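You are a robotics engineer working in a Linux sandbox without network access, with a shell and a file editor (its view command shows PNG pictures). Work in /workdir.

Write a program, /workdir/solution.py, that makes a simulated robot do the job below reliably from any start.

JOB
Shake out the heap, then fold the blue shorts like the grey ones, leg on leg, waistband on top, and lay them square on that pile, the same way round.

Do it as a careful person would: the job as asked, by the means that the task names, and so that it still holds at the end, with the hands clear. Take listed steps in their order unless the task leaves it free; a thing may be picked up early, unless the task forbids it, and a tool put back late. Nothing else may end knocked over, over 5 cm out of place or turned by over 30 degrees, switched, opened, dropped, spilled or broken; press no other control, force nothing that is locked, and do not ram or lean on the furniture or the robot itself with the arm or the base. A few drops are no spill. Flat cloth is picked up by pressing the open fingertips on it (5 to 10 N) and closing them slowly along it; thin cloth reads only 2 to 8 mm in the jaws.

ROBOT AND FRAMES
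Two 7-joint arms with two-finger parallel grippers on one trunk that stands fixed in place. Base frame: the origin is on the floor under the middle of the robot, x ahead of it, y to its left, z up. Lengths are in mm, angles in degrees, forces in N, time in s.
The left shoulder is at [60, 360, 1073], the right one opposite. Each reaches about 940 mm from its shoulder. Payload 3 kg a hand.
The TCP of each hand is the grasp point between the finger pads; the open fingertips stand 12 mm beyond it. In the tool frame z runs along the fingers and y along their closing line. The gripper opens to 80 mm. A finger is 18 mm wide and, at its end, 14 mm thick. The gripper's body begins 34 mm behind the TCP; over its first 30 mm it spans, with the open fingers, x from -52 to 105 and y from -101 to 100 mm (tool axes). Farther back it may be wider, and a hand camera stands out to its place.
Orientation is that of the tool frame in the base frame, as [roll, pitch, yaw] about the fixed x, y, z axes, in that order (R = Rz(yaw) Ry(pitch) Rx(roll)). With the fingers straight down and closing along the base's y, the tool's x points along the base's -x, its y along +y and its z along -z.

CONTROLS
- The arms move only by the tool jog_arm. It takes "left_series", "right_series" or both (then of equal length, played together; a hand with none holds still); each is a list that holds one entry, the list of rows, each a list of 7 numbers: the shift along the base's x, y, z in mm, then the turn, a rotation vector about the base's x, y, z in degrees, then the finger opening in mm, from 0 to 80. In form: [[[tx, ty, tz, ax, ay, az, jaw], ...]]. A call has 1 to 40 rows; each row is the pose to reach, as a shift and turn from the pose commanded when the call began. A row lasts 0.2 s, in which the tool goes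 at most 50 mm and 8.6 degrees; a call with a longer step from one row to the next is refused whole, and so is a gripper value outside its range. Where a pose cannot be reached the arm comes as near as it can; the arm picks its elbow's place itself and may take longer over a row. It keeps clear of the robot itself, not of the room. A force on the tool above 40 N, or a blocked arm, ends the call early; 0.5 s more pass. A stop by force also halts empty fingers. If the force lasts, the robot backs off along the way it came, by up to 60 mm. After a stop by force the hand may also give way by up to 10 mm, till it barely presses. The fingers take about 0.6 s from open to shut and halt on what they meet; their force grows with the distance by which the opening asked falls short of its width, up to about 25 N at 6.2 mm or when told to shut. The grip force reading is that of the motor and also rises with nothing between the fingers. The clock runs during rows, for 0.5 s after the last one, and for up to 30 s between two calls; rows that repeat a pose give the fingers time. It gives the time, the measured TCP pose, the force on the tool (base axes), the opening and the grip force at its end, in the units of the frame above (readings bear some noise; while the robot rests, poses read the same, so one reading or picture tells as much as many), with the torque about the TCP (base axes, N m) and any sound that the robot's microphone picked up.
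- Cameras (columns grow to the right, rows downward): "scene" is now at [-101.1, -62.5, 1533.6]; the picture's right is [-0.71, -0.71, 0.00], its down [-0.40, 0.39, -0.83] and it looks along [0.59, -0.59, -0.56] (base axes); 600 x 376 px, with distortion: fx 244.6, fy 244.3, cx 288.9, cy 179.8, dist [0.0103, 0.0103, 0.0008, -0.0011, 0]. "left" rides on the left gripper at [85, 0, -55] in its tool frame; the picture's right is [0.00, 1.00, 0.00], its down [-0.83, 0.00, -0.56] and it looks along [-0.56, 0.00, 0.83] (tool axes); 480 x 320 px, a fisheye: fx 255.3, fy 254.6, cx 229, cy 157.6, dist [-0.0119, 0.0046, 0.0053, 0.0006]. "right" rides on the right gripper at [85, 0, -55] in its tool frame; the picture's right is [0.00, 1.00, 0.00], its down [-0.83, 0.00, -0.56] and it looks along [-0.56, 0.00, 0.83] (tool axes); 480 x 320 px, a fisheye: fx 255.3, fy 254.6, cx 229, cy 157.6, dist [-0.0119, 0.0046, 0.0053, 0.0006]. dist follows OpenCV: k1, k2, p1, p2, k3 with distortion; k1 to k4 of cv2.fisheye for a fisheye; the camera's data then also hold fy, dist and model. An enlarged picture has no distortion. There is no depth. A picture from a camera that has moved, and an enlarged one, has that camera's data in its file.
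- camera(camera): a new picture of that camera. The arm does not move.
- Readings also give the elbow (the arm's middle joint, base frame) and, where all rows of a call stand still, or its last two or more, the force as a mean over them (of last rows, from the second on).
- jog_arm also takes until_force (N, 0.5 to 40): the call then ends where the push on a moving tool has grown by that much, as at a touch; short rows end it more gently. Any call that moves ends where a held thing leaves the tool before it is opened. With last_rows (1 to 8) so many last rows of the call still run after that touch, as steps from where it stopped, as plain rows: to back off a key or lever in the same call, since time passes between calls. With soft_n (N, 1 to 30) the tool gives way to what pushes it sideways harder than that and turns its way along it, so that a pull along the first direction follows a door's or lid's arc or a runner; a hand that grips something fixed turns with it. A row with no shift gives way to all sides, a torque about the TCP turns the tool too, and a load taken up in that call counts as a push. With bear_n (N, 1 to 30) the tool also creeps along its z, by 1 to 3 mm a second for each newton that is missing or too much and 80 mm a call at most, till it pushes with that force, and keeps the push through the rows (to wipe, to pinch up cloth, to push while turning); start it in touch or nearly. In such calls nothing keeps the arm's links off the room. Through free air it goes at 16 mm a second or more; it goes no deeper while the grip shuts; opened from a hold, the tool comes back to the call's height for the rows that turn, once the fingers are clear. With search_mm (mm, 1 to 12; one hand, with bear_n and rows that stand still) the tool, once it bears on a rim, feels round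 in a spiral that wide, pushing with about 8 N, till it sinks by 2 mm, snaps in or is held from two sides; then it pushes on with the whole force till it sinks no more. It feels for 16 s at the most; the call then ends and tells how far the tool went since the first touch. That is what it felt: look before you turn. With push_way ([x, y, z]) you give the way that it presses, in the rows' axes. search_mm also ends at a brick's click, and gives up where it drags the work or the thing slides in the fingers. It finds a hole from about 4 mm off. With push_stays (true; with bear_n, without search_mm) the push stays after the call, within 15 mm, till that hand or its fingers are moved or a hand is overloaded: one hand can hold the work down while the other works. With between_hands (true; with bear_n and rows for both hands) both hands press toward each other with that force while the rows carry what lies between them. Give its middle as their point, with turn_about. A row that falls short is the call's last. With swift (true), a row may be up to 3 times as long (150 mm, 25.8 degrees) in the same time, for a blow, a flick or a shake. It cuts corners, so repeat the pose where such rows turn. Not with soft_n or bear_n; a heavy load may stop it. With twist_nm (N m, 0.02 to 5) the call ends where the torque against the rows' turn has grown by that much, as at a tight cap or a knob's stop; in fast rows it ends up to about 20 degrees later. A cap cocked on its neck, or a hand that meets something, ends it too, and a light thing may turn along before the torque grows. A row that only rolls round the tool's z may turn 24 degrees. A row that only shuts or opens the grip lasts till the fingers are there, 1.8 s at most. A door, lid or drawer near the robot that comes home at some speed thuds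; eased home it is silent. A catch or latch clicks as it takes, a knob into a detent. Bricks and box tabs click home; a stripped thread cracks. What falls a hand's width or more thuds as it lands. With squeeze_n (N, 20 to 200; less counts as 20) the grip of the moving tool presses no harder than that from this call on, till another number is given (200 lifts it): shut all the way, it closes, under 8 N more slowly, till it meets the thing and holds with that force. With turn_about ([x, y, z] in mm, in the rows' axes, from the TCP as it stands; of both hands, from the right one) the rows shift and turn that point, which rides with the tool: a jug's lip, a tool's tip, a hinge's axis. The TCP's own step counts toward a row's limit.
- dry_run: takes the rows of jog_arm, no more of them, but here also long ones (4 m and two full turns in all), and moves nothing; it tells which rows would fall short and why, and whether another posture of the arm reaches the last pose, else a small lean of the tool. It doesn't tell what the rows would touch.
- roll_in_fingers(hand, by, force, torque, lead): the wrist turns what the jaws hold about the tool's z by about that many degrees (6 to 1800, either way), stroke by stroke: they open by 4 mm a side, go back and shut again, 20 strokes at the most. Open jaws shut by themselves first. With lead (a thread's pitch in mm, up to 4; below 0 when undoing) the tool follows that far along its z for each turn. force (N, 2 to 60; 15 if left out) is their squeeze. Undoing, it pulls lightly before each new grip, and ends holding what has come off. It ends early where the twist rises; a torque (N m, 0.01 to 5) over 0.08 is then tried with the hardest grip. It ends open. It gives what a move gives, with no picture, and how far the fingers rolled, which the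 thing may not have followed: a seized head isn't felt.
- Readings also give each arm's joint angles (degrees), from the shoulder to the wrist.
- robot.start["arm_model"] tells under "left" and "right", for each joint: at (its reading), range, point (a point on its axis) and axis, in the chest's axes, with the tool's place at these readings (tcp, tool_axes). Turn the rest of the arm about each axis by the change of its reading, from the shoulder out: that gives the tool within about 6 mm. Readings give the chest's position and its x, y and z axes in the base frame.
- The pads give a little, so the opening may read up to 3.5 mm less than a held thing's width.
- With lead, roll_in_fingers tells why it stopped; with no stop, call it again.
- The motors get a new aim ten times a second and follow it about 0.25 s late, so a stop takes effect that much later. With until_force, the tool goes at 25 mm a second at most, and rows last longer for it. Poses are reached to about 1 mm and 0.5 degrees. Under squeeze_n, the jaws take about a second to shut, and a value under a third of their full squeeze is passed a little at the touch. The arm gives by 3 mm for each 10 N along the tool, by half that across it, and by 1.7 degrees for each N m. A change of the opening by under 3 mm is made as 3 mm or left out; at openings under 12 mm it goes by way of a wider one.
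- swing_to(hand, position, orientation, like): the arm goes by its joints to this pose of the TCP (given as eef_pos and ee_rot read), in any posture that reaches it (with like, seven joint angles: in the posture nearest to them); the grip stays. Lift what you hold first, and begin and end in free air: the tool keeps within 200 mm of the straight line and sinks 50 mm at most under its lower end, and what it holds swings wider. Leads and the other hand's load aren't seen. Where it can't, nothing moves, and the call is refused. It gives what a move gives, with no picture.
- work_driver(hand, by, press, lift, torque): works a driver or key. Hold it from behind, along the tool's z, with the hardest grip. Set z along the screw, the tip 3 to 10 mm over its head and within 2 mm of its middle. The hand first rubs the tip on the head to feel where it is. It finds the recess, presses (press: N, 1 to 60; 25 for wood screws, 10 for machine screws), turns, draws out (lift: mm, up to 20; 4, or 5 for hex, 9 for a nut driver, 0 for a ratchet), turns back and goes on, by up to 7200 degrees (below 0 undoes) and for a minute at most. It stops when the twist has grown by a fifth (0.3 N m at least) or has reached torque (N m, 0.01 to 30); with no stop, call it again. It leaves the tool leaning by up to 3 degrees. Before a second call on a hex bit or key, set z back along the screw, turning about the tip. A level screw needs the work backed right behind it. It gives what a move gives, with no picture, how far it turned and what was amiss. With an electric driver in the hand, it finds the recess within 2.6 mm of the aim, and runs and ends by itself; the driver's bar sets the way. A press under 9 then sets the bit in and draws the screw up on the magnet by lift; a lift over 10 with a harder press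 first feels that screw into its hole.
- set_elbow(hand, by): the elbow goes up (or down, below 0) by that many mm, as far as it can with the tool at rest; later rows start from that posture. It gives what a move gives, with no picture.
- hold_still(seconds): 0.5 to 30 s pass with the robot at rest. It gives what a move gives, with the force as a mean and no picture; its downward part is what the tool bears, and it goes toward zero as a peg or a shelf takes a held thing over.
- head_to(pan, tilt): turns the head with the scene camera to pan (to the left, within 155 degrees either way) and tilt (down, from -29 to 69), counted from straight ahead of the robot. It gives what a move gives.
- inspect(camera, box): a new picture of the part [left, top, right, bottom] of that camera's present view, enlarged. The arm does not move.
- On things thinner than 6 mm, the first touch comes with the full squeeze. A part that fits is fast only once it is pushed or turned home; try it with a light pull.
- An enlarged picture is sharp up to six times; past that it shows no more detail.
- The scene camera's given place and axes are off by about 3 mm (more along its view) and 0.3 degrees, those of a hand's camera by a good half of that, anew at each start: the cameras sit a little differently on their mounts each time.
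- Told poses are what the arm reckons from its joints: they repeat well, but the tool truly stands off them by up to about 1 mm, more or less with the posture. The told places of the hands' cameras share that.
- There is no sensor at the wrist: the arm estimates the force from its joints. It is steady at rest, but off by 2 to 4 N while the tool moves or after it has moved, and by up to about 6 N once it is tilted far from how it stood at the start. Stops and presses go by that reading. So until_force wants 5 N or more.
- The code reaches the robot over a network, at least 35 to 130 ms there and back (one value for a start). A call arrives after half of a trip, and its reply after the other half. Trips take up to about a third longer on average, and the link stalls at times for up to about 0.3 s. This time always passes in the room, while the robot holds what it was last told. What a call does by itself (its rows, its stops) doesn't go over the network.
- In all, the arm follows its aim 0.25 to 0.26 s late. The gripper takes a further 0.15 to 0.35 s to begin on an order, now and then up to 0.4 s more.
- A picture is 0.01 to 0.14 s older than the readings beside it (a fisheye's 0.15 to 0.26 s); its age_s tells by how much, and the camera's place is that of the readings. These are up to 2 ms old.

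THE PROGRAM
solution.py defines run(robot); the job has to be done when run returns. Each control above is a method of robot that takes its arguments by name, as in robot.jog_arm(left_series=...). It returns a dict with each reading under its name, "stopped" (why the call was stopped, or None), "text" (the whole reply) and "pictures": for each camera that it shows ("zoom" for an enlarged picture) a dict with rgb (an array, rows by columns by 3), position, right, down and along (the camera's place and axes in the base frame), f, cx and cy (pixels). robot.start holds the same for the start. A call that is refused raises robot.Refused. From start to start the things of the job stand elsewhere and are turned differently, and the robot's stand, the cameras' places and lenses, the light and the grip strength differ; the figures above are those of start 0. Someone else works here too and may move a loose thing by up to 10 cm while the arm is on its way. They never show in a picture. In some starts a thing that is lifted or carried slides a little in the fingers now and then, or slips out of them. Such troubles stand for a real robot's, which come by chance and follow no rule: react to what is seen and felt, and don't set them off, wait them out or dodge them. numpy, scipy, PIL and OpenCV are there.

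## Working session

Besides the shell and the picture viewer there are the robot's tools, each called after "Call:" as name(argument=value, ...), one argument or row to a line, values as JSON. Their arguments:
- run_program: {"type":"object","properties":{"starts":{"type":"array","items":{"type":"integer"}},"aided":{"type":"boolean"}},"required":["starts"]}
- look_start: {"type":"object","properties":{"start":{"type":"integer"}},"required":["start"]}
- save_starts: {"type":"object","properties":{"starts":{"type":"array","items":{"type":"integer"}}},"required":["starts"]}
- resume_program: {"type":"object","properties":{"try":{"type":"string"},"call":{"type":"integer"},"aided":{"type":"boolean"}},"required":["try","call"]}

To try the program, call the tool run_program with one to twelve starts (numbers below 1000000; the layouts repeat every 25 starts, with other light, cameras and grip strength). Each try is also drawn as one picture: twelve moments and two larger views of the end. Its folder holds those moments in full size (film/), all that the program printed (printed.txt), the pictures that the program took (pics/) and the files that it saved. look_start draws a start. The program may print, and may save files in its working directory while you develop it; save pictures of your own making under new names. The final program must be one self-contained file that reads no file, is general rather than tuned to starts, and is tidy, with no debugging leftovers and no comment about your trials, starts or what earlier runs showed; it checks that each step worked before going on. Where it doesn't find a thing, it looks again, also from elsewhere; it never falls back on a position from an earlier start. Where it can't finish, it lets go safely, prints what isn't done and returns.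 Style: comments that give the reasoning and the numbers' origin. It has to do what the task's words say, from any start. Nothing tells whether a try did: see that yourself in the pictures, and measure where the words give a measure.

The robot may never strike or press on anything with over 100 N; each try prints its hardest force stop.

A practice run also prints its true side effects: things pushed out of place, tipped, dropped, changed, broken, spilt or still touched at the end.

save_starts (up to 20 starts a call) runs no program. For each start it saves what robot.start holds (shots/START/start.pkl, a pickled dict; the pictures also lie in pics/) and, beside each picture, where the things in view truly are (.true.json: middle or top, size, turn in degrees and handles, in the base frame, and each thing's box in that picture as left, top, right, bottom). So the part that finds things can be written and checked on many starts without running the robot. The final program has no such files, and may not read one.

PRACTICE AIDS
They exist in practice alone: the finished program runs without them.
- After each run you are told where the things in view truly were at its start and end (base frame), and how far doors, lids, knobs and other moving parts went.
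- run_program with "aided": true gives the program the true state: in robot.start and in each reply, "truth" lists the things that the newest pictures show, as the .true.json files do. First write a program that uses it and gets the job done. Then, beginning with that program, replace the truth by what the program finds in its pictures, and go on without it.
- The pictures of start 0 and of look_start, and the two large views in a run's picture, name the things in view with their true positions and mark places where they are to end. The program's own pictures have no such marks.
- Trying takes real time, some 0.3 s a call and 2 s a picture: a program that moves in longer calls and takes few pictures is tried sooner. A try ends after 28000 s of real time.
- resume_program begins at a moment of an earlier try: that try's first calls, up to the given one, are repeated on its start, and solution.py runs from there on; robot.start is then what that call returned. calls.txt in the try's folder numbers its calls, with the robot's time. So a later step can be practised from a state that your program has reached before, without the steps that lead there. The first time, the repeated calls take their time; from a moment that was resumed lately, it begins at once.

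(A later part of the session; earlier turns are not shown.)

```bash
cd /workdir; cat dev/dbg.py dev/v21.py; cat dev/m.py dev/holds.py dev/fin.py; diff dev/main20.py dev/main.py
```

```text
# ======== development only ========
import pickle, sys, traceback
say=print
def print(*a):
    with open('log.txt','a') as f: say('>>',*a,file=f)
STARTS=[[406.2, -61.5, 1049.9], [408.1, -45.8, 1061.4], [476.6, -90.1, 1088.6], [562.7, -110.7, 1084.5], [483.6, -37.3, 1034.5], [483.5, -41.5, 1038.7], [475.7, -94.2, 1099.5], [479.3, -76.1, 1055.6], [404.7, -69.0, 1103.1], [611.4, -23.6, 1104.3], [408.8, -42.5, 1080.4], [575.0, -26.4, 1088.9], [409.0, -35.7, 1072.2], [544.6, -108.3, 1058.4], [408.5, -35.0, 1077.1], [482.6, -53.7, 1022.6], [485.3, -21.9, 1040.3], [405.0, -66.5, 1072.8], [484.5, -17.2, 1054.9], [481.8, -59.6, 1045.1], [637.4, -12.4, 1057.3], [481.2, -61.3, 1031.3], [405.5, -64.6, 1095.6], [407.2, -52.3, 1054.6], [582.8, -116.1, 1016.2]]
class Stop(BaseException): pass
class Spy:
    def __init__(s,r): s.r=r; s.start=r.start; s.Refused=r.Refused; s.n=0; s.k=0; s.last=r.start
    def __getattr__(s,name):
        def call(**kw):
            f=sys._getframe(1); job=[]; meth=[]
            while f and f.f_code.co_name!='run':
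                n=f.f_code.co_name
                if n[0]!='<': (meth if 'self' in f.f_locals else job).append(n)
                f=f.f_back
            job=[j for j in job if j not in('carry',)]
            tag=(job[0] if job else 'run'); tag=SNAP[0] if tag=='snap' else tag; m=meth[-1] if meth else name
            gate(tag,m,s.last['t'])
            r=getattr(s.r,name)(**kw); s.k+=1
            with open('log.txt','a') as o:
                if 'left_eef_pos' in r and name not in('camera','inspect'):
                    s.last=r
                    say(s.k,r['t'],tag,meth[0] if 'pinch' not in meth and meth and 0 else ('pinch' if 'pinch' in meth else m),*[f"{h[0]}:{np.round(r[h+'_eef_pos']).astype(int).tolist()} F{np.round(r[h+'_contact_force']).astype(int).tolist()} w{r[h+'_width']}" for h in HANDS if h+'_series' in kw or name!='jog_arm'],
                        *[f"J{h[0]}{np.round(r[h+'_joint angles']).astype(int).tolist()}" for h in HANDS if abs(r[h+'_joint angles'][2])>45],(r['stopped'] or '')[15:75],file=o)
                if name in('camera','inspect'):
                    p=r['pictures'][kw['camera'] if name=='camera' else 'zoom']; s.n+=1; nm=f"{tag}{'R' if kw['camera']=='right' else 'L' if kw['camera']=='left' else ''}".replace('_','')
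                    pickle.dump((p,r.get('truth'),{k:v for k,v in s.last.items() if k not in('pictures','text')}),open(f'p_{s.n:02d}_{nm}.pkl','wb'))
                    t=[t for t in r.get('truth') or [] if t['name']=='blue shorts']
                    say(s.k,'  PIC',s.n,nm,*[(np.array(t['own_corners']).astype(int).tolist(),'neck',t['neck'],'open',t['lies_open'],'top',t['top_z']) for t in t],file=o)
            return r
        return call
SNAP=['']
def snap(eyes,name,cam=None,far=False):
    SNAP[0]=name
    if cam==LEFT: eyes.robot.inspect(camera=cam,box=[140,135,330,255])
    elif cam: eyes.robot.camera(camera=cam)
    elif name=='drag': eyes.zoom(np.array([[430,-200,745],[1000,-200,745],[430,-1000,745],[1000,-1000,745]]))
    else: eyes.zoom(np.array([[330,200,745],[900,200,745],[330,-550,745],[900,-550,745],[500,0,1050]]))
def watch(arms):
    arms.go({LEFT:[720,130,980,-98,0,32]})
_run=run
def run(robot):
    k=int(np.argmin([np.linalg.norm(np.array(robot.start['left_eef_pos'])-q) for q in STARTS]))
    v=variant(k); globals().update(v); print('variant',k,v); spy=Spy(robot)
    try: _run(spy)
    except Stop as e: print('STOP',e)
    except Exception: print('CRASH',traceback.format_exc()); say('CRASH',traceback.format_exc()[-300:])
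    say('t',spy.last['t'],[l[3:70].strip() for l in open('log.txt') if l.startswith(('>> trouble','>> STOP','>> on the pile'))])
def variant(k):
    k%=12
    return dict(TILT=[9,13][k%2],SKEW=[0,12][k//2%2])
def gate(tag,m,t):
    if tag=='take_heap' and t>100: raise Stop('restart')
    if tag in('hold_by_hems','hang_and_trail') and t>175: raise Stop('slow')
#!/usr/bin/env python3
"""m.py out 'glob of runs' 'name1,name2' cols width [o]"""
import sys,re; sys.path.insert(0,'/workdir/dev')
from viz import *
out,rg,names,cols,w=sys.argv[1:6]; mode=sys.argv[6] if len(sys.argv)>6 else ''
ds=[]
for g in rg.split(','): ds+=sorted(glob.glob('/workdir/runs/'+g),key=lambda d:[int(x) for x in re.findall(r'\d+',d)])
ims=[]
for d in ds:
    for n in names.split(','):
        fs=sorted(glob.glob(f'{d}/p_*_{n}.pkl'))
        if not fs: ims.append(np.zeros((10,int(w),3),np.uint8)); continue
        for f in fs:
            p=load(f); im=p['rgb'].copy()
            if mode.startswith('o'):
                a=[float(x) for x in mode[1:].split(',')] if len(mode)>1 else [747,350,1100,-650,200]
                im=ortho(p,a[0],a[1:3],a[3:5],(a[4]-a[3])/int(w),grid=True)
            im=cv2.resize(im,(int(w),int(im.shape[0]*int(w)/im.shape[1])),interpolation=cv2.INTER_AREA)
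            cv2.putText(im,d.split('/')[-1]+' '+f.split('/')[-1][2:-4],(2,im.shape[0]-6),0,.45,(255,0,255),1,cv2.LINE_AA); ims.append(im)
save(out,mont(ims,int(cols)))
import sys,glob,pickle,numpy as np,re
for d in sorted(glob.glob('/workdir/runs/'+sys.argv[1]),key=lambda d:[int(x) for x in re.findall(r'\d+',d)]):
    out=[]
    for f in sorted(glob.glob(d+'/p_*.pkl')):
        n=f.split('_')[-1][:-4]
        if n not in sys.argv[2].split(','): continue
        p,t,s=pickle.load(open(f,'rb')); t=[x for x in t or [] if 'blue' in x['name']]
        if not t: continue
        c=np.array(t[0]['own_corners']); o=f.split('/')[-1][2:4]+':'
        for h in('left','right'):
            if s[h+'_width']<20:
                e=np.linalg.norm(c-s[h+'_eef_pos'],axis=1); o+=f"{h[0]}={'ABCD'[e.argmin()]}{e.min():.0f}(w{s[h+'_width']:.0f})"
        z=s['right_eef_pos'][2]-c[:,2]; k=np.argsort(-z); o+=f" low {'ABCD'[k[0]]}{z[k[0]]:.0f} {'ABCD'[k[1]]}{z[k[1]]:.0f}"; out.append(o)
    print(d.split('/')[-1],' | '.join(out))
"""fin.py out glob: top views (in the pile's frame) of the package before and after each step on the pile"""
import sys,re; sys.path.insert(0,'/workdir/dev')
from viz import *
import main
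ds=[]
for g in sys.argv[2].split(','): ds+=sorted(glob.glob('/workdir/runs/'+g),key=lambda d:[int(x) for x in re.findall(r'\d+',d)])
W=int(sys.argv[4]) if len(sys.argv)>4 else 320; ims=[]
def view(p,pose,z,label):
    U,V=np.meshgrid(np.linspace(220,-220,W),np.linspace(220,-220,W),indexing='ij')
    xy=np.stack([U,V],-1)@main.axes(pose[2])+pose[:2]
    uv=project(p,np.dstack([xy,np.full_like(U,z)])).astype(np.float32); o=cv2.remap(p['rgb'],uv[...,0],uv[...,1],cv2.INTER_CUBIC)
    cv2.polylines(o,[((220-main.OUTLINE[:,::-1])*W/440).astype(np.int32)],True,(255,0,0),1)
    cv2.putText(o,label,(2,W-6),0,.42,(255,255,255),1,cv2.LINE_AA); return o
num=lambda s:np.array([float(x) for x in s[s.index('[')+1:s.index(']')].split()])
for d in ds:
    pile=pend=None
    for l in open(d+'/log.txt'):
        m=re.search(r'PIC (\d+) (\w+R) ',l+' ')
        if m: f=f'{d}/p_{int(m[1]):02d}_{m[2]}.pkl'
        lab=d.split('/')[-1]
        if l.startswith('>> pile at'): pile=num(l)
        if l.startswith('>> folded shorts at'): pend=(load(f),num(l),757)
        if l.startswith('>> edges out') and pend: ims.append(view(*pend,lab+' T'+l[15:l.index(']')+1])); pend=None
        if l.startswith('>> on the pile'): ims.append(view(load(f),pile,785,lab+' '+l[l.rindex('['):].strip()))
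save(sys.argv[1],mont(ims,int(sys.argv[3])))
6a7
> from scipy.spatial import cKDTree
22,24c23,25
< FOLD_HEADING = 35
< DRAG_HEIGHT = 65
< DRAG_KIND = 0
---
> SKEW = 0
> FOLD_HEADING = 30
> ATTEMPTS = 5
180c181
<             self.shift({hand: [[0, 0, -4 * i] for i in range(1, 13)]}, until_force=5)
---
>             self.shift({hand: [[0, 0, -4 * i] for i in range(1, 17)]}, until_force=5)
211c212,213
<         offsets = [np.multiply(way, a) for a in (40, 40, -40, -40, 40, 40, 0, 0)]
---
>         self.go({h: self.place(h) + np.multiply(way, 40) for h in hands})
>         offsets = [np.multiply(way, a) for a in (0, -80, -80, 0, 0, -80, -80, -40, -40)]
386a389,400
>     def search(self):
>         try:
>             spots = [self.on_table(25, (TABLE_X[0] + 2, 1100), (-700, 160)).mean(0)]
>         except Trouble:
>             spots = []
>         for spot in spots + [(620, -760), (620, -300)]:
>             try:
>                 return self.blue_from_above(spot, TABLE + 25)
>             except Trouble:
>                 continue
>         raise Trouble('the blue shorts are nowhere on the table')
> 
405,406c419,420
< def take_heap(arms, eyes):
<     for height in 65, 0, 0:
---
> def take_heap(arms, eyes, untouched):
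>     for grasp in untouched, False, False, False:
408,410c422,423
<         points = eyes.on_table(25, (TABLE_X[0] + 2, 1100), (-700, 160))
<         grid, mask = eyes.blue_from_above(points.mean(0), TABLE + 25)
<         if height:
---
>         grid, mask = eyes.search()
>         if grasp:
412d424
<             print(f'heap at {spot}')
414c426
<             arms.go({RIGHT: [*spot, TABLE + height]}, 25)
---
>             arms.go({RIGHT: [*spot, TABLE + 65]}, 25)
417,418c429,430
<             depth = ndi.distance_transform_edt(mask)
<             arms.take({RIGHT: (grid[depth == depth.max()][0, :2], 0, 0, 0)}, 80, 6)
---
>             depth = ndi.distance_transform_edt(mask & (grid[..., 0] > TABLE_X[0]) & (grid[..., 1] < TABLE_Y[1]))
>             arms.take({RIGHT: (grid[depth == depth.max()][0, :2], 0, 0, 0)}, 80, 8, PILE_TOP)
426c438
<     arms.go({RIGHT: [arms.place(RIGHT) + [0, 0, 150], [570, 50, TABLE + height, 90, 0, 0]]})
---
>     arms.go({RIGHT: [arms.place(RIGHT) + [0, 0, 150], [590, -80, TABLE + height, 90, 0, 0]]})
432c444,445
<     arms.go({RIGHT: [[570, 50, TABLE + length - 50], [570, -530, TABLE + min(240, .4 * length)]]}, 35)
---
>     arms.go({RIGHT: [[570, 50, TABLE + min(length + 20, height)], [570, 50, TABLE + length - 50],
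>                      [570, -530, TABLE + min(240, .4 * length)]]}, 35)
458d470
<     take_heap(arms, eyes)
532,533c544,545
<     arms.both([(340, 200), (328, 279)], -112, speed=35)
<     arms.both([(400, 256), (462, 228), (548, 160), (618, 75), (645, 28)], speed=30)
---
>     arms.both([(335, 200), (320, 310)], -125, speed=35)
>     arms.both([(395, 285), (460, 242), (548, 168), (618, 78), (645, 28)], speed=30)
538,539c550,551
<         left, right = far_corners(points)
<         across = unit(left - right)
---
>         left, right = far_corners(points[points[:, 0] > points[:, 0].max() - 45])
>         width, across = np.linalg.norm(left - right), unit(left - right)
541c553,555
<         print(f'waistband lies {np.linalg.norm(left - right):.0f} mm wide at {left} {right}')
---
>         print(f'waistband lies {width:.0f} mm wide at {left} {right}')
>         if not 340 < width < 390:
>             raise Trouble(f'the waistband lies {width:.0f} mm wide')
556c570,571
<     return right, across
---
>     return np.r_[right, heading]
> 
557a573,582
> def uncover_band(arms, eyes, corner):
>     ahead, aside = axes(corner[2]) @ (eyes.on_table(5) - corner[:2]).T
>     edge = ahead[abs(aside - 250) < 8].max(initial=-np.inf)
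>     print(f'upper leg ends {-edge:.0f} mm short of the waistband')
>     if edge > -90:
>         grip, goal = corner[:2] + [[edge - 18, 250], [-160, 220]] @ axes(corner[2])
>         if not arms.take({LEFT: (grip, corner[2] - 90, 4, 0)}, 60, 8):
>             arms.go({LEFT: [[*(.7 * grip + .3 * goal), TABLE + 55], [*goal, TABLE + 45]]}, 30)
>         arms.release([LEFT], 50, (-20, 0, 90))
>         arms.park([LEFT])
559c584,585
< def take_folded_band(arms, eyes, corner, across):
---
> 
> def take_folded_band(arms, eyes, corner):
562c588
<         aside = (points - corner) @ across
---
>         aside = (points - corner[:2]) @ along(corner[2] + 90)
585c611
<                 x, y, z = [ahead, -height * sin, height] + OUTWARD[hand] * span / 2 * np.array([sin * cos, cos * cos, sin])
---
>                 x, y, z = [ahead, -height * sin - SKEW * tilt / TILT, height] + OUTWARD[hand] * span / 2 * np.array([sin * cos, cos * cos, sin])
598c624
<     snap(eyes, 'strip')
---
>     eyes.hanging((arms.place(LEFT) + arms.place(RIGHT)) / 2, along(FOLD_HEADING + 90), 300)
606c632
< def misfit(points, pose):
---
> def overhang(points, pose):
609c635,645
<     return np.r_[OUTLINE.min(0) - low, high - OUTLINE.max(0)]
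---
>     return np.array([OUTLINE.min(0) - low, high - OUTLINE.max(0)])
> 
> 
> def check_neat(points, pose, most):
>     out = overhang(points, pose)
>     inner = np.array([(u, v) for u in range(-110, 111, 10) for v in range(-110, 121, 10) if u < 45 or v > -25])
>     bare = (cKDTree(points).query(pose[:2] + inner @ axes(pose[2]))[0] > 4).sum()
>     text = f'edges out by {out.ravel().round()} mm (near, right, far, left), {bare} cm2 bare'
>     print(text)
>     if abs(out.sum(0)).max() > 24 or abs(out).max() > most or bare > 6:
>         raise Trouble('the shorts do not lie neatly: ' + text)
615,616c651,653
<     print(f'folded shorts at {pose.round(1)}, edges out by {misfit(points, pose).round()} (near, right, far, left)')
<     watch(arms)
---
>     pose[:2] += np.diff(overhang(points, pose), axis=0)[0] / 2 @ axes(pose[2])
>     print(f'folded shorts at {pose.round(1)}')
>     check_neat(points, pose, 13)
618,623c655,657
<     if DRAG_KIND == 0:
<         aside = local[local[:, 0] < local[:, 0].min() + 40, 1].min() + 32
<         grip, yaw, tip = np.array([local[abs(local[:, 1] - aside) < 8, 0].min() + 22, aside]), 90, 1
<     else:
<         grip, yaw, tip = tip_of(local, along(-140), 30)[0], -45, -1
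<     if arms.take({RIGHT: (pose[:2] + grip @ axes(pose[2]), pose[2] + yaw, 7 * tip, 0)}, 80, 10, TABLE + 10):
---
>     aside = local[local[:, 0] < local[:, 0].min() + 40, 1].min() + 32
>     grip = np.array([local[abs(local[:, 1] - aside) < 8, 0].min() + 22, aside])
>     if arms.take({RIGHT: (pose[:2] + grip @ axes(pose[2]), pose[2] + 90, 7, 0)}, 80, 10, TABLE + 10):
625c659
<     arm = grip - [-20, 13]
---
>     arm = grip - [-20, 17]
627,628c661,662
<     first, last = pose[2] + bearing(arm), pile[2] + bearing(arm)
<     goal = pile[:2] + grip @ axes(pile[2])
---
>     first, last = pose[2] + bearing(arm), pile[2] + bearing(arm) - 1
>     goal = pile[:2] + (grip + [0, -5]) @ axes(pile[2])
635,643c669,670
<         way.append([*(curve(t) + hitch * along(first + turn)), TABLE + DRAG_HEIGHT, pose[2] + yaw + turn, 20 * tip, 0])
<     print('grip', grip.round(), 'lead', round(bearing(arm)), 'way', np.round(way)[::2, [0, 1, 3]].tolist())
<     arms.go({RIGHT: way[:10]}, 20)
<     snap(eyes, 'drag', LEFT)
<     snap(eyes, 'drag')
<     arms.go({RIGHT: way[10:14]}, 20)
<     snap(eyes, 'drag', LEFT)
<     snap(eyes, 'drag')
<     arms.go({RIGHT: way[14:] + [[*goal, PILE_TOP + 28]]}, 20)
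---
>         way.append([*(curve(t) + hitch * along(first + turn)), TABLE + 62, pose[2] + 90 + turn, 20, 0])
>     arms.go({RIGHT: way + [[*goal, PILE_TOP + 28]]}, 20)
645d671
<     snap(eyes, 'drag', LEFT)
648c674,675
<     print(f'on the pile: off by {(pose - pile).round(1)}, edges out by {misfit(points, pile).round()}')
---
>     print(f'on the pile: off by {(pose - pile).round(1)}, edges out by {overhang(points, pile).ravel().round()}')
>     check_neat(points, pile, 20)
666c693
<     for _ in range(ATTEMPTS):
---
>     for attempt in range(ATTEMPTS):
667a695
>             take_heap(arms, eyes, attempt == 0)
669c697,699
<             take_folded_band(arms, eyes, *fold_leg_on_leg(arms, eyes))
---
>             corner = fold_leg_on_leg(arms, eyes)
>             uncover_band(arms, eyes, corner)
>             take_folded_band(arms, eyes, corner)
675d704
< ATTEMPTS = 3
```

```bash
cd /workdir; python3 dev/holds.py '021*' hangandtrail,holdbyhems; echo; python3 dev/holds.py '020*' hangandtrail,holdbyhems; echo;  python3 dev/holds.py '019*' hangandtrail,holdbyhems
```

```text
021_start12 04:r=B198(w4) low A455 D440 | 06:r=D36(w6) low B623 A440 | 08:l=B19(w4)r=D35(w6) low A402 C255 | 09:r=D34(w6) low B644 A454 | 11:r=B18(w4) low A660 D645 | 13:l=D24(w4)r=B18(w4) low A402 C196 | 14:r=B19(w4) low A666 D649
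021_start13 04:r=B183(w5) low A450 D412 | 06:r=A27(w4) low B663 C633 | 08:l=B23(w4)r=A28(w4) low C385 D373
021_start14 04:r=B182(w5) low A451 D413 | 06:r=A60(w6) low B587 C519 | 08:l=B32(w3)r=A60(w6) low C372 D249 | 09:r=A62(w5) low B604 C525 | 11:r=B21(w4) low A673 D651 | 13:l=A53(w5)r=B21(w4) low C383 D342 | 14:r=B20(w4) low A683 D657
021_start15 04:r=B188(w5) low A449 D406 | 06:r=A36(w4) low B669 C645 | 08:l=B23(w4)r=A36(w4) low C388 D386
021_start16 04:r=B186(w5) low A451 D410 | 06:r=A20(w4) low B660 C639 | 08:l=B17(w3)r=A20(w4) low C391 D380 | 09:r=A20(w4) low B681 C647 | 11:r=B20(w3) low A684 D658 | 13:l=A27(w3)r=B20(w3) low C399 D377 | 14:r=B20(w3) low A703 D664
021_start17 04:r=B186(w5) low A447 D413 | 07:r=A56(w4) low B616 C592 | 10:l=B177(w2)r=A59(w4) low C409 D371 | 11:r=A58(w4) low B631 C591 | 13:r=B21(w4) low A680 D647
021_start18 04:r=B189(w6) low A448 D408 | 06:r=A35(w4) low B647 C624 | 08:l=B43(w3)r=A37(w4) low C376 D368 | 09:r=A35(w4) low B671 C626 | 11:r=B29(w3) low A676 D653 | 13:l=A29(w4)r=B29(w3) low C394 D368 | 14:r=B29(w3) low A695 D655
021_start19 04:r=B180(w5) low A450 D410 | 06:r=A26(w4) low B663 C642 | 08:l=B23(w4)r=A25(w4) low C411 D398
021_start20 04:r=B188(w5) low A449 D410 | 06:r=A20(w4) low B662 C631 | 08:l=B27(w3)r=A20(w4) low C388 D380 | 09:r=A19(w4) low B678 C634 | 11:r=B15(w3) low A683 D640 | 13:l=A29(w4)r=B15(w3) low C381 D358 | 14:r=B16(w3) low A697 D662
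021_start21 04:r=B189(w5) low A448 D411 | 06:r=A20(w4) low B662 C641 | 08:l=B13(w4)r=A19(w4) low C421 D403
021_start22 04:r=B188(w5) low A450 D417 | 06:r=D18(w5) low B623 A438 | 08:l=B13(w4)r=D17(w5) low A361 C232 | 09:r=D17(w5) low B639 A452 | 11:r=B14(w5) low A648 D634 | 13:l=A20(w4)r=B13(w5) low C376 D365
021_start23 04:r=B188(w5) low A451 D414 | 07:r=A34(w4) low B649 C626 | 09:l=B17(w4)r=A35(w4) low C429 D418

020_start0 04:r=B189(w6) low A449 D409 | 06:r=A15(w5) low B671 C642 | 08:l=B17(w4)r=A16(w5) low C383 D377
020_start1 04:r=B179(w6) low A416 D399 | 06:r=A39(w6) low B601 C270 | 08:l=B33(w5)r=A33(w6) low C231 A24 | 09:r=D38(w6) low B626 C274 | 11:r=B27(w3) low A667 D656
020_start2 04:r=B188(w6) low A449 D405 | 06:r=A18(w3) low B659 C639 | 08:l=B21(w3)r=A18(w3) low C381 D366
020_start3 04:r=B188(w6) low A450 D414 | 06:r=A50(w3) low B689 C666
020_start4 04:r=B189(w6) low A449 D414 | 06:r=A53(w7) low B617 C584
020_start5 04:r=B185(w5) low A450 D417 | 06:r=A42(w3) low B666 C646 | 08:l=C48(w4)r=A33(w3) low B429 D47 | 11:l=B48(w4)r=A35(w3) low D431 C422
020_start6 04:r=B187(w5) low A450 D410 | 06:r=A39(w4) low B674 C650 | 08:l=B31(w3)r=A38(w4) low C411 D400
020_start7 04:r=B188(w5) low A448 D410 | 06:r=A45(w3) low B658 C638 | 08:l=C29(w6)r=A47(w2) low D213 B67 | 09:r=A46(w3) low B700 C664 | 11:r=B20(w4) low A685 D640
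020_start8 04:r=B188(w5) low A448 D412 | 06:r=A32(w4) low B664 C634 | 08:l=B21(w3)r=A32(w4) low C390 D372
020_start9 04:r=B189(w6) low A449 D413 | 06:r=A18(w4) low B656 C634 | 08:l=B27(w4)r=A19(w4) low C388 D378
020_start10 04:r=B186(w6) low A450 D407 | 06:r=A22(w4) low B664 C645 | 08:l=B28(w4)r=A23(w4) low D404 C404
020_start11 04:r=B186(w5) low A447 D409 | 06:r=A29(w4) low B664 C641 | 08:l=B25(w3)r=A30(w4) low C404 D384

019_start12 04:r=B186(w5) low A448 D408 | 06:r=A32(w3) low B679 C659 | 08:l=C92(w5)r=A32(w3) low D279 B256 | 09:r=A33(w3) low B697 C665 | 11:r=B32(w4) low A682 D641
019_start13 04:r=B183(w5) low A451 D411 | 06:r=A26(w5) low B678 C652 | 08:l=B22(w4)r=A26(w5) low C407 D402
019_start14 04:r=B187(w5) low A449 D412 | 06:r=A23(w4) low B650 C627 | 08:l=B25(w3)r=A22(w4) low C389 D384
019_start15 04:r=B186(w6) low A448 D406 | 06:r=A30(w4) low B668 C646 | 08:l=B21(w4)r=A30(w4) low C367 D363
019_start16 04:r=B186(w6) low A449 D408 | 06:r=A28(w4) low B653 C633 | 08:l=B10(w4)r=A27(w4) low D374 C373
019_start17 04:r=B184(w6) low A446 D407 | 06:r=A30(w4) low B660 C634 | 08:l=B32(w4)r=A30(w4) low C388 D377
019_start18 04:r=B186(w6) low A447 D406 | 06:r=A34(w4) low B649 C623 | 08:l=B37(w3)r=A37(w4) low C378 D356
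019_start19 04:r=B184(w5) low A450 D416 | 06:r=D15(w5) low B618 A414 | 08:l=B19(w4)r=D15(w5) low A365 C266 | 09:r=D16(w5) low B630 A423 | 11:r=B15(w4) low A659 D636
019_start20 04:r=B188(w5) low A449 D409 | 06:r=A31(w4) low B664 C635 | 08:l=B26(w2)r=A32(w4) low C380 D374
019_start21 04:r=B188(w5) low A448 D411 | 06:r=A21(w4) low B661 C632 | 08:l=B15(w4)r=A21(w4) low C386 D369
019_start22 04:r=B190(w5) low A450 D412 | 06:r=A31(w4) low B656 C635 | 08:l=B24(w4)r=A31(w4) low C408 D396
019_start23 04:r=B190(w6) low A450 D413 | 06:r=A28(w4) low B668 C647 | 08:l=B20(w5)r=A28(w4) low C424 D418
```

```bash
cd /workdir; python3 dev/m.py v1.png '021_start1[2468]' hangandtrail,taketip,holdbyhems 8 250; head -50 runs/021_start12/log.txt | cut -c1-200
```

```text
>> variant 12 {'TILT': 9, 'SKEW': 0}
1 1.2 run turn_head l:[409, -36, 1072] F[0, 0, 0] w80.0 r:[422, -510, 1042] F[0, 0, 0] w80.0 
2   PIC 1 run ([[583, -344, 746], [589, -461, 746], [697, -476, 748], [724, -326, 748]], 'neck', [652.0, -431.0, 746.0], 'open', 0.18, 'top', 863.0)
3 4.4 take_heap go l:[480, 280, 1000] F[0, -1, -1] w80.0 r:[480, -600, 1000] F[0, 0, -1] w80.0 
4   PIC 2 takeheap ([[583, -344, 746], [589, -461, 746], [697, -476, 748], [724, -326, 748]], 'neck', [652.0, -431.0, 746.0], 'open', 0.18, 'top', 863.0)
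5 10.1 take_heap search r:[576, -366, 1100] F[0, 1, -1] w80.0 
6   PIC 3 takeheapR ([[583, -344, 746], [589, -461, 746], [697, -476, 748], [724, -326, 748]], 'neck', [652.0, -431.0, 746.0], 'open', 0.18, 'top', 863.0)
7 15.7 take_heap go r:[632, -363, 900] F[0, 0, -1] w80.0 
8 17.4 take_heap go r:[632, -363, 811] F[1, 1, 2] w80.0 
9 20.2 take_heap shift r:[632, -363, 810] F[1, 0, 0] w4.2 
10 24.2 hang_and_trail go r:[590, -80, 1280] F[1, 0, -4] w3.8 
11 25.2 hang_and_trail shake r:[589, -80, 1319] F[0, 0, -4] w3.8 
12 27.7 hang_and_trail shake r:[590, -80, 1280] F[0, 0, -4] w3.8 
13   PIC 4 hangandtrail ([[567, -157, 825], [632, -100, 1087], [646, -23, 957], [556, -42, 840]], 'neck', [577.0, 18.0, 934.0], 'open', 0.12, 'top', 1290.0)
>> hanging from one hand: 510 mm long
14 33.5 hang_and_trail go r:[570, -530, 950] F[0, 1, -2] w3.8 
15 35.5 find_hems go r:[570, -450, 815] F[2, 0, 1] w3.8 
16 37.0 find_hems release r:[570, -450, 815] F[2, 0, 0] w80.0 
17 38.6 find_hems release r:[570, -450, 934] F[0, -1, -1] w80.0 
18   PIC 5 taketip ([[549, -244, 746], [565, -549, 747], [620, -304, 748], [489, -172, 755]], 'neck', [644.0, -271.0, 747.0], 'open', 0.28, 'top', 832.0)
19 41.2 take_tip take r:[503, -205, 782] F[2, -1, -2] w70.1 
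20 43.2 take_tip pinch r:[504, -205, 762] F[3, -1, 1] w69.8 7 (right hand): the force on the tool changed by as much as 
21 49.4 take_tip pinch r:[504, -205, 761] F[3, -1, 6] w8.3 
22 53.7 hang_and_trail go r:[590, -80, 1446] F[0, 0, -3] w6.4 
23 54.7 hang_and_trail shake r:[590, -81, 1486] F[2, 0, -4] w6.4 
24 57.5 hang_and_trail shake r:[590, -81, 1446] F[2, 2, -4] w6.1 
25   PIC 6 hangandtrail ([[611, -11, 1006], [523, -131, 823], [612, -26, 1140], [594, -48, 1461]], 'neck', [599.0, -55.0, 1307.0], 'open', 0.11, 'top', 1465.0)
>> hanging from one hand: 690 mm long
26 63.7 hang_and_trail go r:[570, -530, 986] F[0, 0, -2] w6.1 
27   PIC 7 taketip ([[618, -240, 765], [515, -67, 759], [652, -449, 749], [579, -496, 992]], 'neck', [604.0, -523.0, 842.0], 'open', 0.32, 'top', 1002.0)
28 66.9 take_tip take l:[510, -99, 780] F[-1, -2, 0] w70.1 
29 68.9 take_tip pinch l:[511, -99, 760] F[0, -1, 0] w69.8 7 (left hand): the force on the tool changed by as much as w
30 75.2 take_tip pinch l:[511, -99, 760] F[0, 0, 7] w4.8 
31 78.4 hold_by_hems hold_up l:[479, 3, 1217] F[1, -2, -1] w4.5 r:[480, -422, 1219] F[1, -1, -2] w6.1 
32 82.3 hold_by_hems tighten l:[479, 77, 1216] F[0, -3, -1] w4.5 r:[480, -497, 1220] F[2, 2, -2] w6.4 17 (left hand): the force on the tool changed by as much as 
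33 83.1 hold_by_hems tighten l:[480, 73, 1216] F[-2, -2, -1] w4.5 r:[480, -492, 1219] F[2, 1, -1] w6.1 
34 83.8 hold_by_hems shake l:[499, 73, 1251] F[0, -4, -2] w4.5 r:[500, -493, 1254] F[1, 2, -2] w6.1 
35 86.2 hold_by_hems shake l:[479, 72, 1216] F[1, -3, -2] w4.5 r:[481, -492, 1219] F[0, 2, -2] w6.4 
36   PIC 8 holdbyhems ([[608, -346, 817], [489, 89, 1217], [488, -315, 964], [494, -461, 1228]], 'neck', [498.0, -444.0, 1085.0], 'open', 0.26, 'top', 1237.0)
>> two corners held: 574 mm apart, hanging 282 mm deep, 231 mm wide at the bottom, lowest -82 mm off the middle
37 88.4 let_go_left both l:[540, 61, 1285] F[-1, -2, -3] w4.5 r:[540, -260, 1285] F[-1, -1, -2] w6.1 
38 89.8 let_go_left release l:[541, 61, 1286] F[0, -2, -2] w80.0 
39 91.3 let_go_left release l:[540, 161, 1286] F[1, -3, 0] w80.0 
40 93.9 let_go_left park l:[480, 280, 1000] F[1, -2, 0] w80.0 
41 96.4 hang_and_trail go r:[589, -80, 1449] F[1, 1, -4] w5.8 
42 97.4 hang_and_trail shake r:[590, -80, 1490] F[2, 2, -4] w5.8 
43 100.2 hang_and_trail shake r:[590, -80, 1450] F[1, 1, -3] w5.8 
44   PIC 9 hangandtrail ([[578, 8, 996], [512, -135, 805], [625, 0, 1142], [586, -53, 1469]], 'neck', [603.0, -41.0, 1303.0], 'open', 0.1, 'top', 1469.0)
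>> hanging from one hand: 705 mm long
45 106.5 hang_and_trail go r:[570, -530, 985] F[0, 0, -2] w5.8 
```

```bash
cd /workdir; for s in 16 18 20 13 15; do echo == $s; grep ">> two" runs/021_start$s/log.txt; done; grep -h ">> two" runs/020*/log.txt; python3 dev/m.py v1.png '021_start1[3568],021_start20,020_start[02]' holdbyhems 4 400
```

```text
== 16
>> two corners held: 660 mm apart, hanging 363 mm deep, 297 mm wide at the bottom, lowest -34 mm off the middle
>> two corners held: 659 mm apart, hanging 363 mm deep, 399 mm wide at the bottom, lowest -1 mm off the middle
== 18
>> two corners held: 625 mm apart, hanging 375 mm deep, 297 mm wide at the bottom, lowest 37 mm off the middle
>> two corners held: 654 mm apart, hanging 351 mm deep, 372 mm wide at the bottom, lowest -3 mm off the middle
== 20
>> two corners held: 647 mm apart, hanging 366 mm deep, 270 mm wide at the bottom, lowest -0 mm off the middle
>> two corners held: 666 mm apart, hanging 321 mm deep, 411 mm wide at the bottom, lowest 33 mm off the middle
== 13
>> two corners held: 643 mm apart, hanging 381 mm deep, 240 mm wide at the bottom, lowest 30 mm off the middle
== 15
>> two corners held: 643 mm apart, hanging 384 mm deep, 333 mm wide at the bottom, lowest -10 mm off the middle
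>> two corners held: 646 mm apart, hanging 498 mm deep, 342 mm wide at the bottom, lowest -39 mm off the middle
>> two corners held: 553 mm apart, hanging 222 mm deep, 291 mm wide at the bottom, lowest -119 mm off the middle
>> two corners held: 606 mm apart, hanging 531 mm deep, 363 mm wide at the bottom, lowest -193 mm off the middle
>> two corners held: 647 mm apart, hanging 486 mm deep, 330 mm wide at the bottom, lowest -81 mm off the middle
>> two corners held: 647 mm apart, hanging 522 mm deep, 300 mm wide at the bottom, lowest -207 mm off the middle
>> two corners held: 608 mm apart, hanging 453 mm deep, 231 mm wide at the bottom, lowest 101 mm off the middle
>> two corners held: 626 mm apart, hanging 492 mm deep, 399 mm wide at the bottom, lowest -169 mm off the middle
>> two corners held: 641 mm apart, hanging 507 mm deep, 366 mm wide at the bottom, lowest 91 mm off the middle
>> two corners held: 629 mm apart, hanging 195 mm deep, 417 mm wide at the bottom, lowest 157 mm off the middle
>> two corners held: 649 mm apart, hanging 501 mm deep, 345 mm wide at the bottom, lowest 23 mm off the middle
>> two corners held: 641 mm apart, hanging 495 mm deep, 330 mm wide at the bottom, lowest -16 mm off the middle
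```

View /workdir/v1.png

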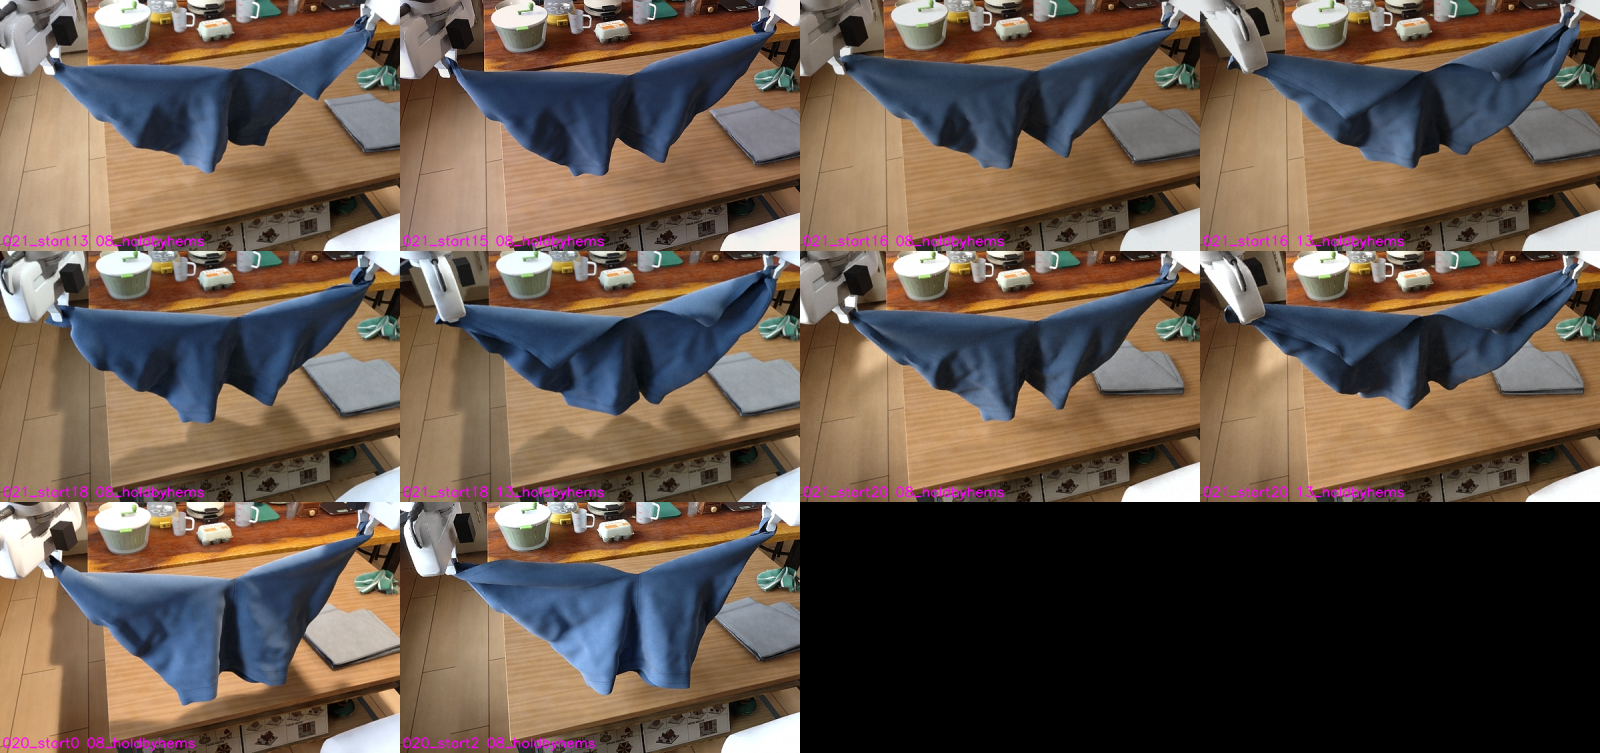

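```bash
cd /workdir; python3 dev/fin.py v1.png '021*' 4 400; for s in 13 15 19 21 23; do echo == $s; grep ">> " runs/021_start$s/log.txt | tail -14 | cut -c1-150; done
```

```text
== 13
>> hanging from one hand: 535 mm long
>> hanging from one hand: 705 mm long
>> two corners held: 643 mm apart, hanging 381 mm deep, 240 mm wide at the bottom, lowest 30 mm off the middle
>> far corners [739. -20.] [ 739. -374.]: 354 mm apart, edge bulges 2 mm
>> waistband held: 330 mm between the hands
>> waistband lies 366 mm wide at [667.  56.] [ 677. -310.]
>> upper leg ends inf mm short of the waistband
>> folded waistband: 176 mm wide at [ 673. -134.] [ 673. -310.]
>> folded waistband held: 134 mm between the hands
>> pile at [ 623.1 -846.3   -3.1], contrast 0.60
>> folded shorts at [ 648.6 -103.6   24.6]
>> edges out by [ 7. -8.  7. -8.] mm (near, right, far, left), 0 cm2 bare
>> on the pile: off by [ 5.   0.3 -1. ], edges out by [-3. -2. 15.  1.]
>> edges out by [-3. -2. 15.  1.] mm (near, right, far, left), 5 cm2 bare
== 15
>> two corners held: 643 mm apart, hanging 384 mm deep, 333 mm wide at the bottom, lowest -10 mm off the middle
>> far corners [707.   8.] [ 727. -350.]: 359 mm apart, edge bulges 9 mm
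>> waistband held: 339 mm between the hands
>> waistband lies 370 mm wide at [665.  62.] [ 673. -308.]
>> upper leg ends 58 mm short of the waistband
>> folded waistband: 154 mm wide at [ 677. -126.] [ 675. -280.]
>> folded waistband held: 109 mm between the hands
>> pile at [ 601.2 -785.2    1.9], contrast 0.63
>> folded shorts at [ 657.4 -107.6   29.9]
>> edges out by [4. 1. 4. 1.] mm (near, right, far, left), 2 cm2 bare
>> on the pile: off by [ -1.  -14.7  -6.1], edges out by [10. 15. 10.  1.]
>> edges out by [10. 15. 10.  1.] mm (near, right, far, left), 17 cm2 bare
>> trouble: the shorts do not lie neatly: edges out by [10. 15. 10.  1.] mm (near, right, far, left), 17 cm2 bare
>> STOP restart
== 19
>> hanging from one hand: 535 mm long
>> hanging from one hand: 705 mm long
>> two corners held: 613 mm apart, hanging 411 mm deep, 309 mm wide at the bottom, lowest 71 mm off the middle
>> far corners [735.  14.] [ 739. -348.]: 362 mm apart, edge bulges 2 mm
>> waistband held: 339 mm between the hands
>> waistband lies 368 mm wide at [667.  58.] [ 671. -310.]
>> upper leg ends 63 mm short of the waistband
>> folded waistband: 158 mm wide at [ 677. -130.] [ 675. -288.]
>> folded waistband held: 115 mm between the hands
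>> pile at [ 573.  -707.3    1.9], contrast 0.55
>> folded shorts at [655.5 -99.2  25.1]
>> edges out by [ 9. -3.  9. -3.] mm (near, right, far, left), 0 cm2 bare
>> on the pile: off by [5.2 5.3 3.4], edges out by [-0. -2. 14.  8.]
>> edges out by [-0. -2. 14.  8.] mm (near, right, far, left), 0 cm2 bare
== 21
>> two corners held: 601 mm apart, hanging 435 mm deep, 384 mm wide at the bottom, lowest 16 mm off the middle
>> far corners [729.  20.] [ 725. -346.]: 366 mm apart, edge bulges 7 mm
>> waistband held: 341 mm between the hands
>> waistband lies 374 mm wide at [667.  64.] [ 679. -310.]
>> upper leg ends 58 mm short of the waistband
>> folded waistband: 158 mm wide at [ 681. -132.] [ 679. -290.]
>> folded waistband held: 115 mm between the hands
>> pile at [ 630.4 -687.1    1.7], contrast 0.54
>> folded shorts at [ 662.9 -108.6   26.3]
>> edges out by [6. 4. 6. 4.] mm (near, right, far, left), 0 cm2 bare
>> on the pile: off by [ 2.7 -8.9 -1.8], edges out by [-1.  8. 12. 17.]
>> edges out by [-1.  8. 12. 17.] mm (near, right, far, left), 5 cm2 bare
>> trouble: the shorts do not lie neatly: edges out by [-1.  8. 12. 17.] mm (near, right, far, left), 5 cm2 bare
>> STOP restart
== 23
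>> hanging from one hand: 535 mm long
>> hanging from one hand: 705 mm long
>> two corners held: 561 mm apart, hanging 390 mm deep, 375 mm wide at the bottom, lowest -2 mm off the middle
>> far corners [749.  28.] [ 751. -334.]: 362 mm apart, edge bulges 7 mm
>> waistband held: 339 mm between the hands
>> waistband lies 370 mm wide at [667.  62.] [ 665. -308.]
>> upper leg ends 61 mm short of the waistband
>> folded waistband: 150 mm wide at [ 675. -134.] [ 667. -284.]
>> folded waistband held: 107 mm between the hands
>> pile at [ 594.2 -827.8   -1.8], contrast 0.55
>> folded shorts at [ 668.4 -115.3   26.4]
>> edges out by [9. 8. 9. 8.] mm (near, right, far, left), 0 cm2 bare
>> on the pile: off by [ -4.2 -12.7  -3.3], edges out by [ 7. 16. 15.  5.]
>> edges out by [ 7. 16. 15.  5.] mm (near, right, far, left), 1 cm2 bare
```

View /workdir/v1.png

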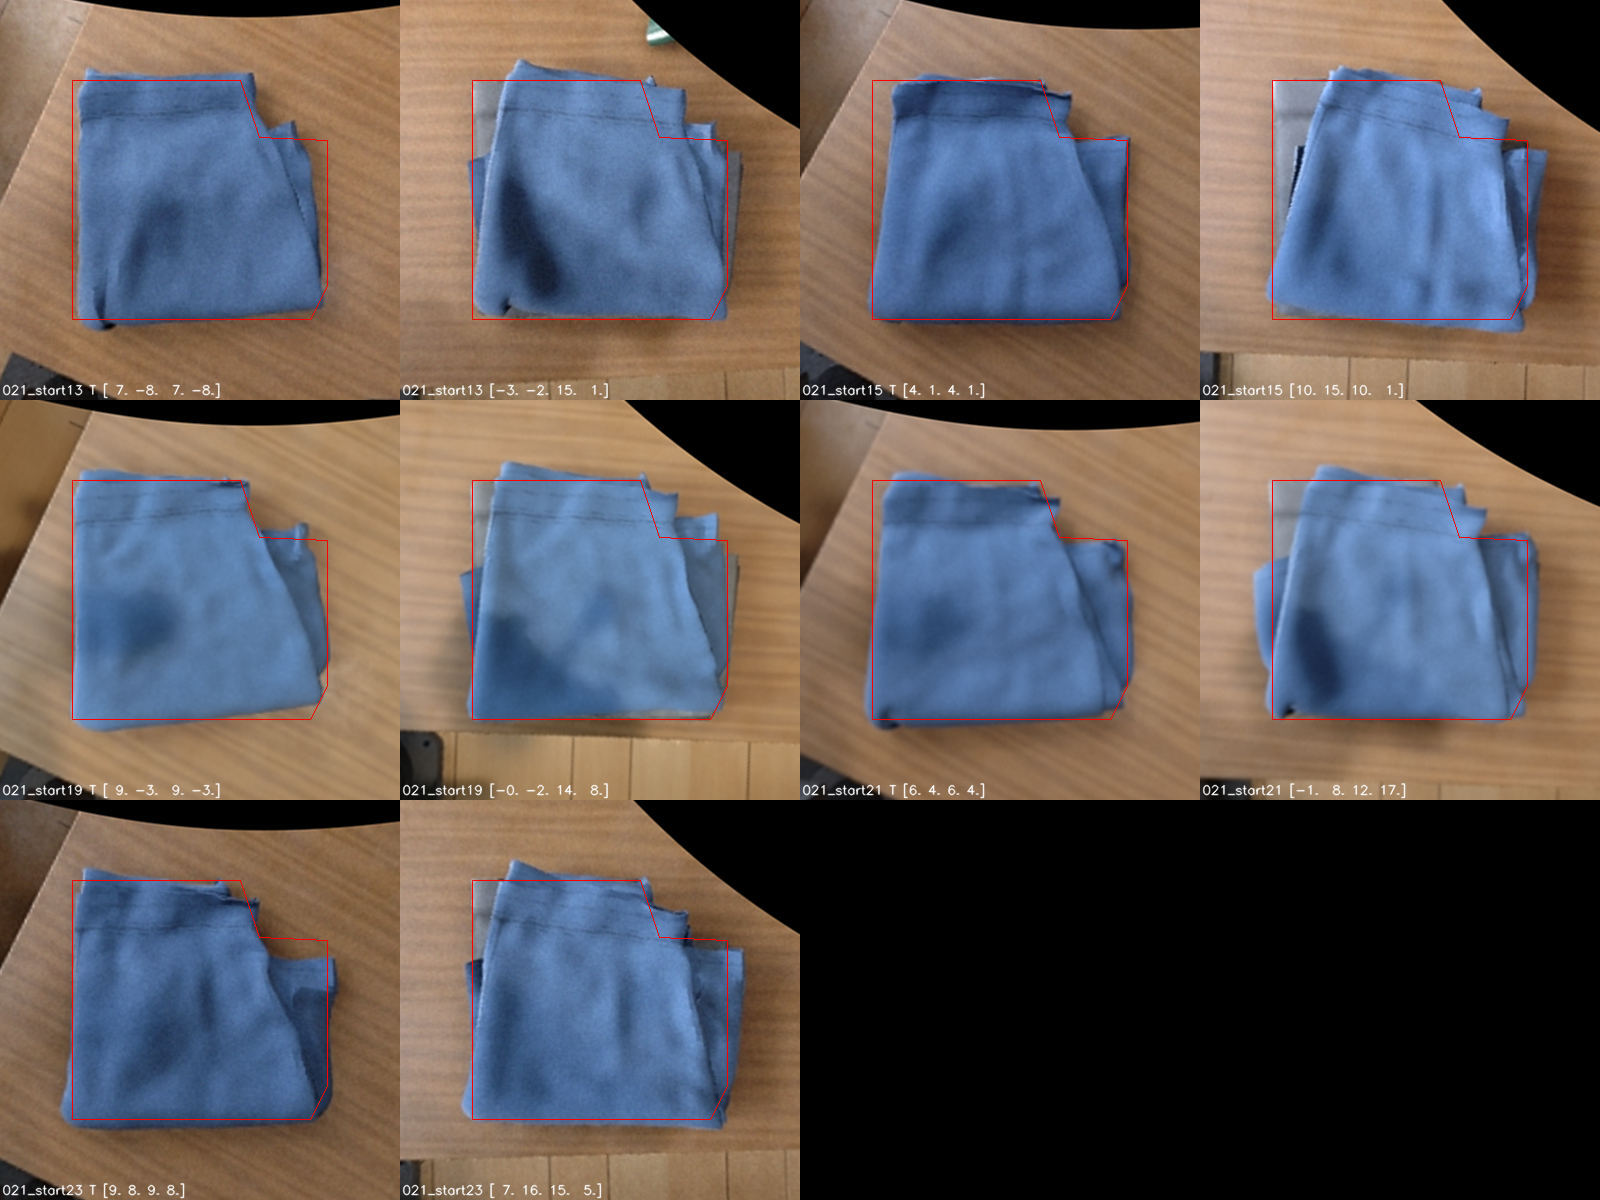

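```bash
cd /workdir; cat > dev/fin20.py <<'E'
import re
s=open('/workdir/dev/fin.py').read().replace("if l.startswith('>> edges out') and pend","if l.startswith('>> folded shorts at') and pend").replace("l[15:l.index(']')+1]","''")
exec(s)
E
python3 dev/fin20.py v1.png '020*' 4 400; cat dev/v20.py; grep -h "grip \[" runs/020*/log.txt | cut -c1-250
```

```text
def variant(k):
    k%=12
    return dict(DRAG_KIND=k%2,FOLD_HEADING=[40,25][k//2%2],DRAG_HEIGHT=[58,72,90][k//4])
def gate(tag,m,t):
    if tag=='take_heap' and t>70: raise Stop('restart')
    if tag in('hold_by_hems','hang_and_trail') and t>150: raise Stop('slow')
>> grip [-109. -108.] lead -126 way [[649.0, -267.0, 131.0], [682.0, -331.0, 137.0], [709.0, -397.0, 140.0], [728.0, -466.0, 141.0], [735.0, -537.0, 138.0], [727.0, -608.0, 133.0], [696.0, -676.0, 124.0], [640.0, -732.0, 112.0], [560.0, -769.0, 96.0]
>> grip [-138.  183.] lead 125 way [[424.0, 4.0, 119.0], [460.0, -339.0, 204.0], [588.0, -473.0, 237.0], [641.0, -621.0, 245.0], [690.0, -796.0, 248.0], [733.0, -968.0, 249.0], [753.0, -1107.0, 246.0], [628.0, -1170.0, 216.0], [538.0, -688.0, 89.0]]
>> grip [-105. -113.] lead -124 way [[602.0, -252.0, 113.0], [640.0, -333.0, 125.0], [674.0, -409.0, 132.0], [702.0, -487.0, 136.0], [719.0, -567.0, 136.0], [720.0, -648.0, 132.0], [699.0, -727.0, 125.0], [648.0, -798.0, 113.0], [568.0, -850.0, 98.0]
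>> grip [-106. -105.] lead -126 way [[605.0, -242.0, 117.0], [629.0, -322.0, 125.0], [652.0, -399.0, 130.0], [669.0, -476.0, 133.0], [678.0, -555.0, 133.0], [675.0, -634.0, 130.0], [655.0, -711.0, 124.0], [614.0, -782.0, 116.0], [551.0, -842.0, 104.0
>> grip [-107. -107.] lead -126 way [[651.0, -263.0, 130.0], [670.0, -328.0, 133.0], [685.0, -394.0, 135.0], [694.0, -462.0, 134.0], [694.0, -530.0, 132.0], [683.0, -598.0, 128.0], [657.0, -663.0, 121.0], [614.0, -721.0, 113.0], [555.0, -770.0, 102.0
```

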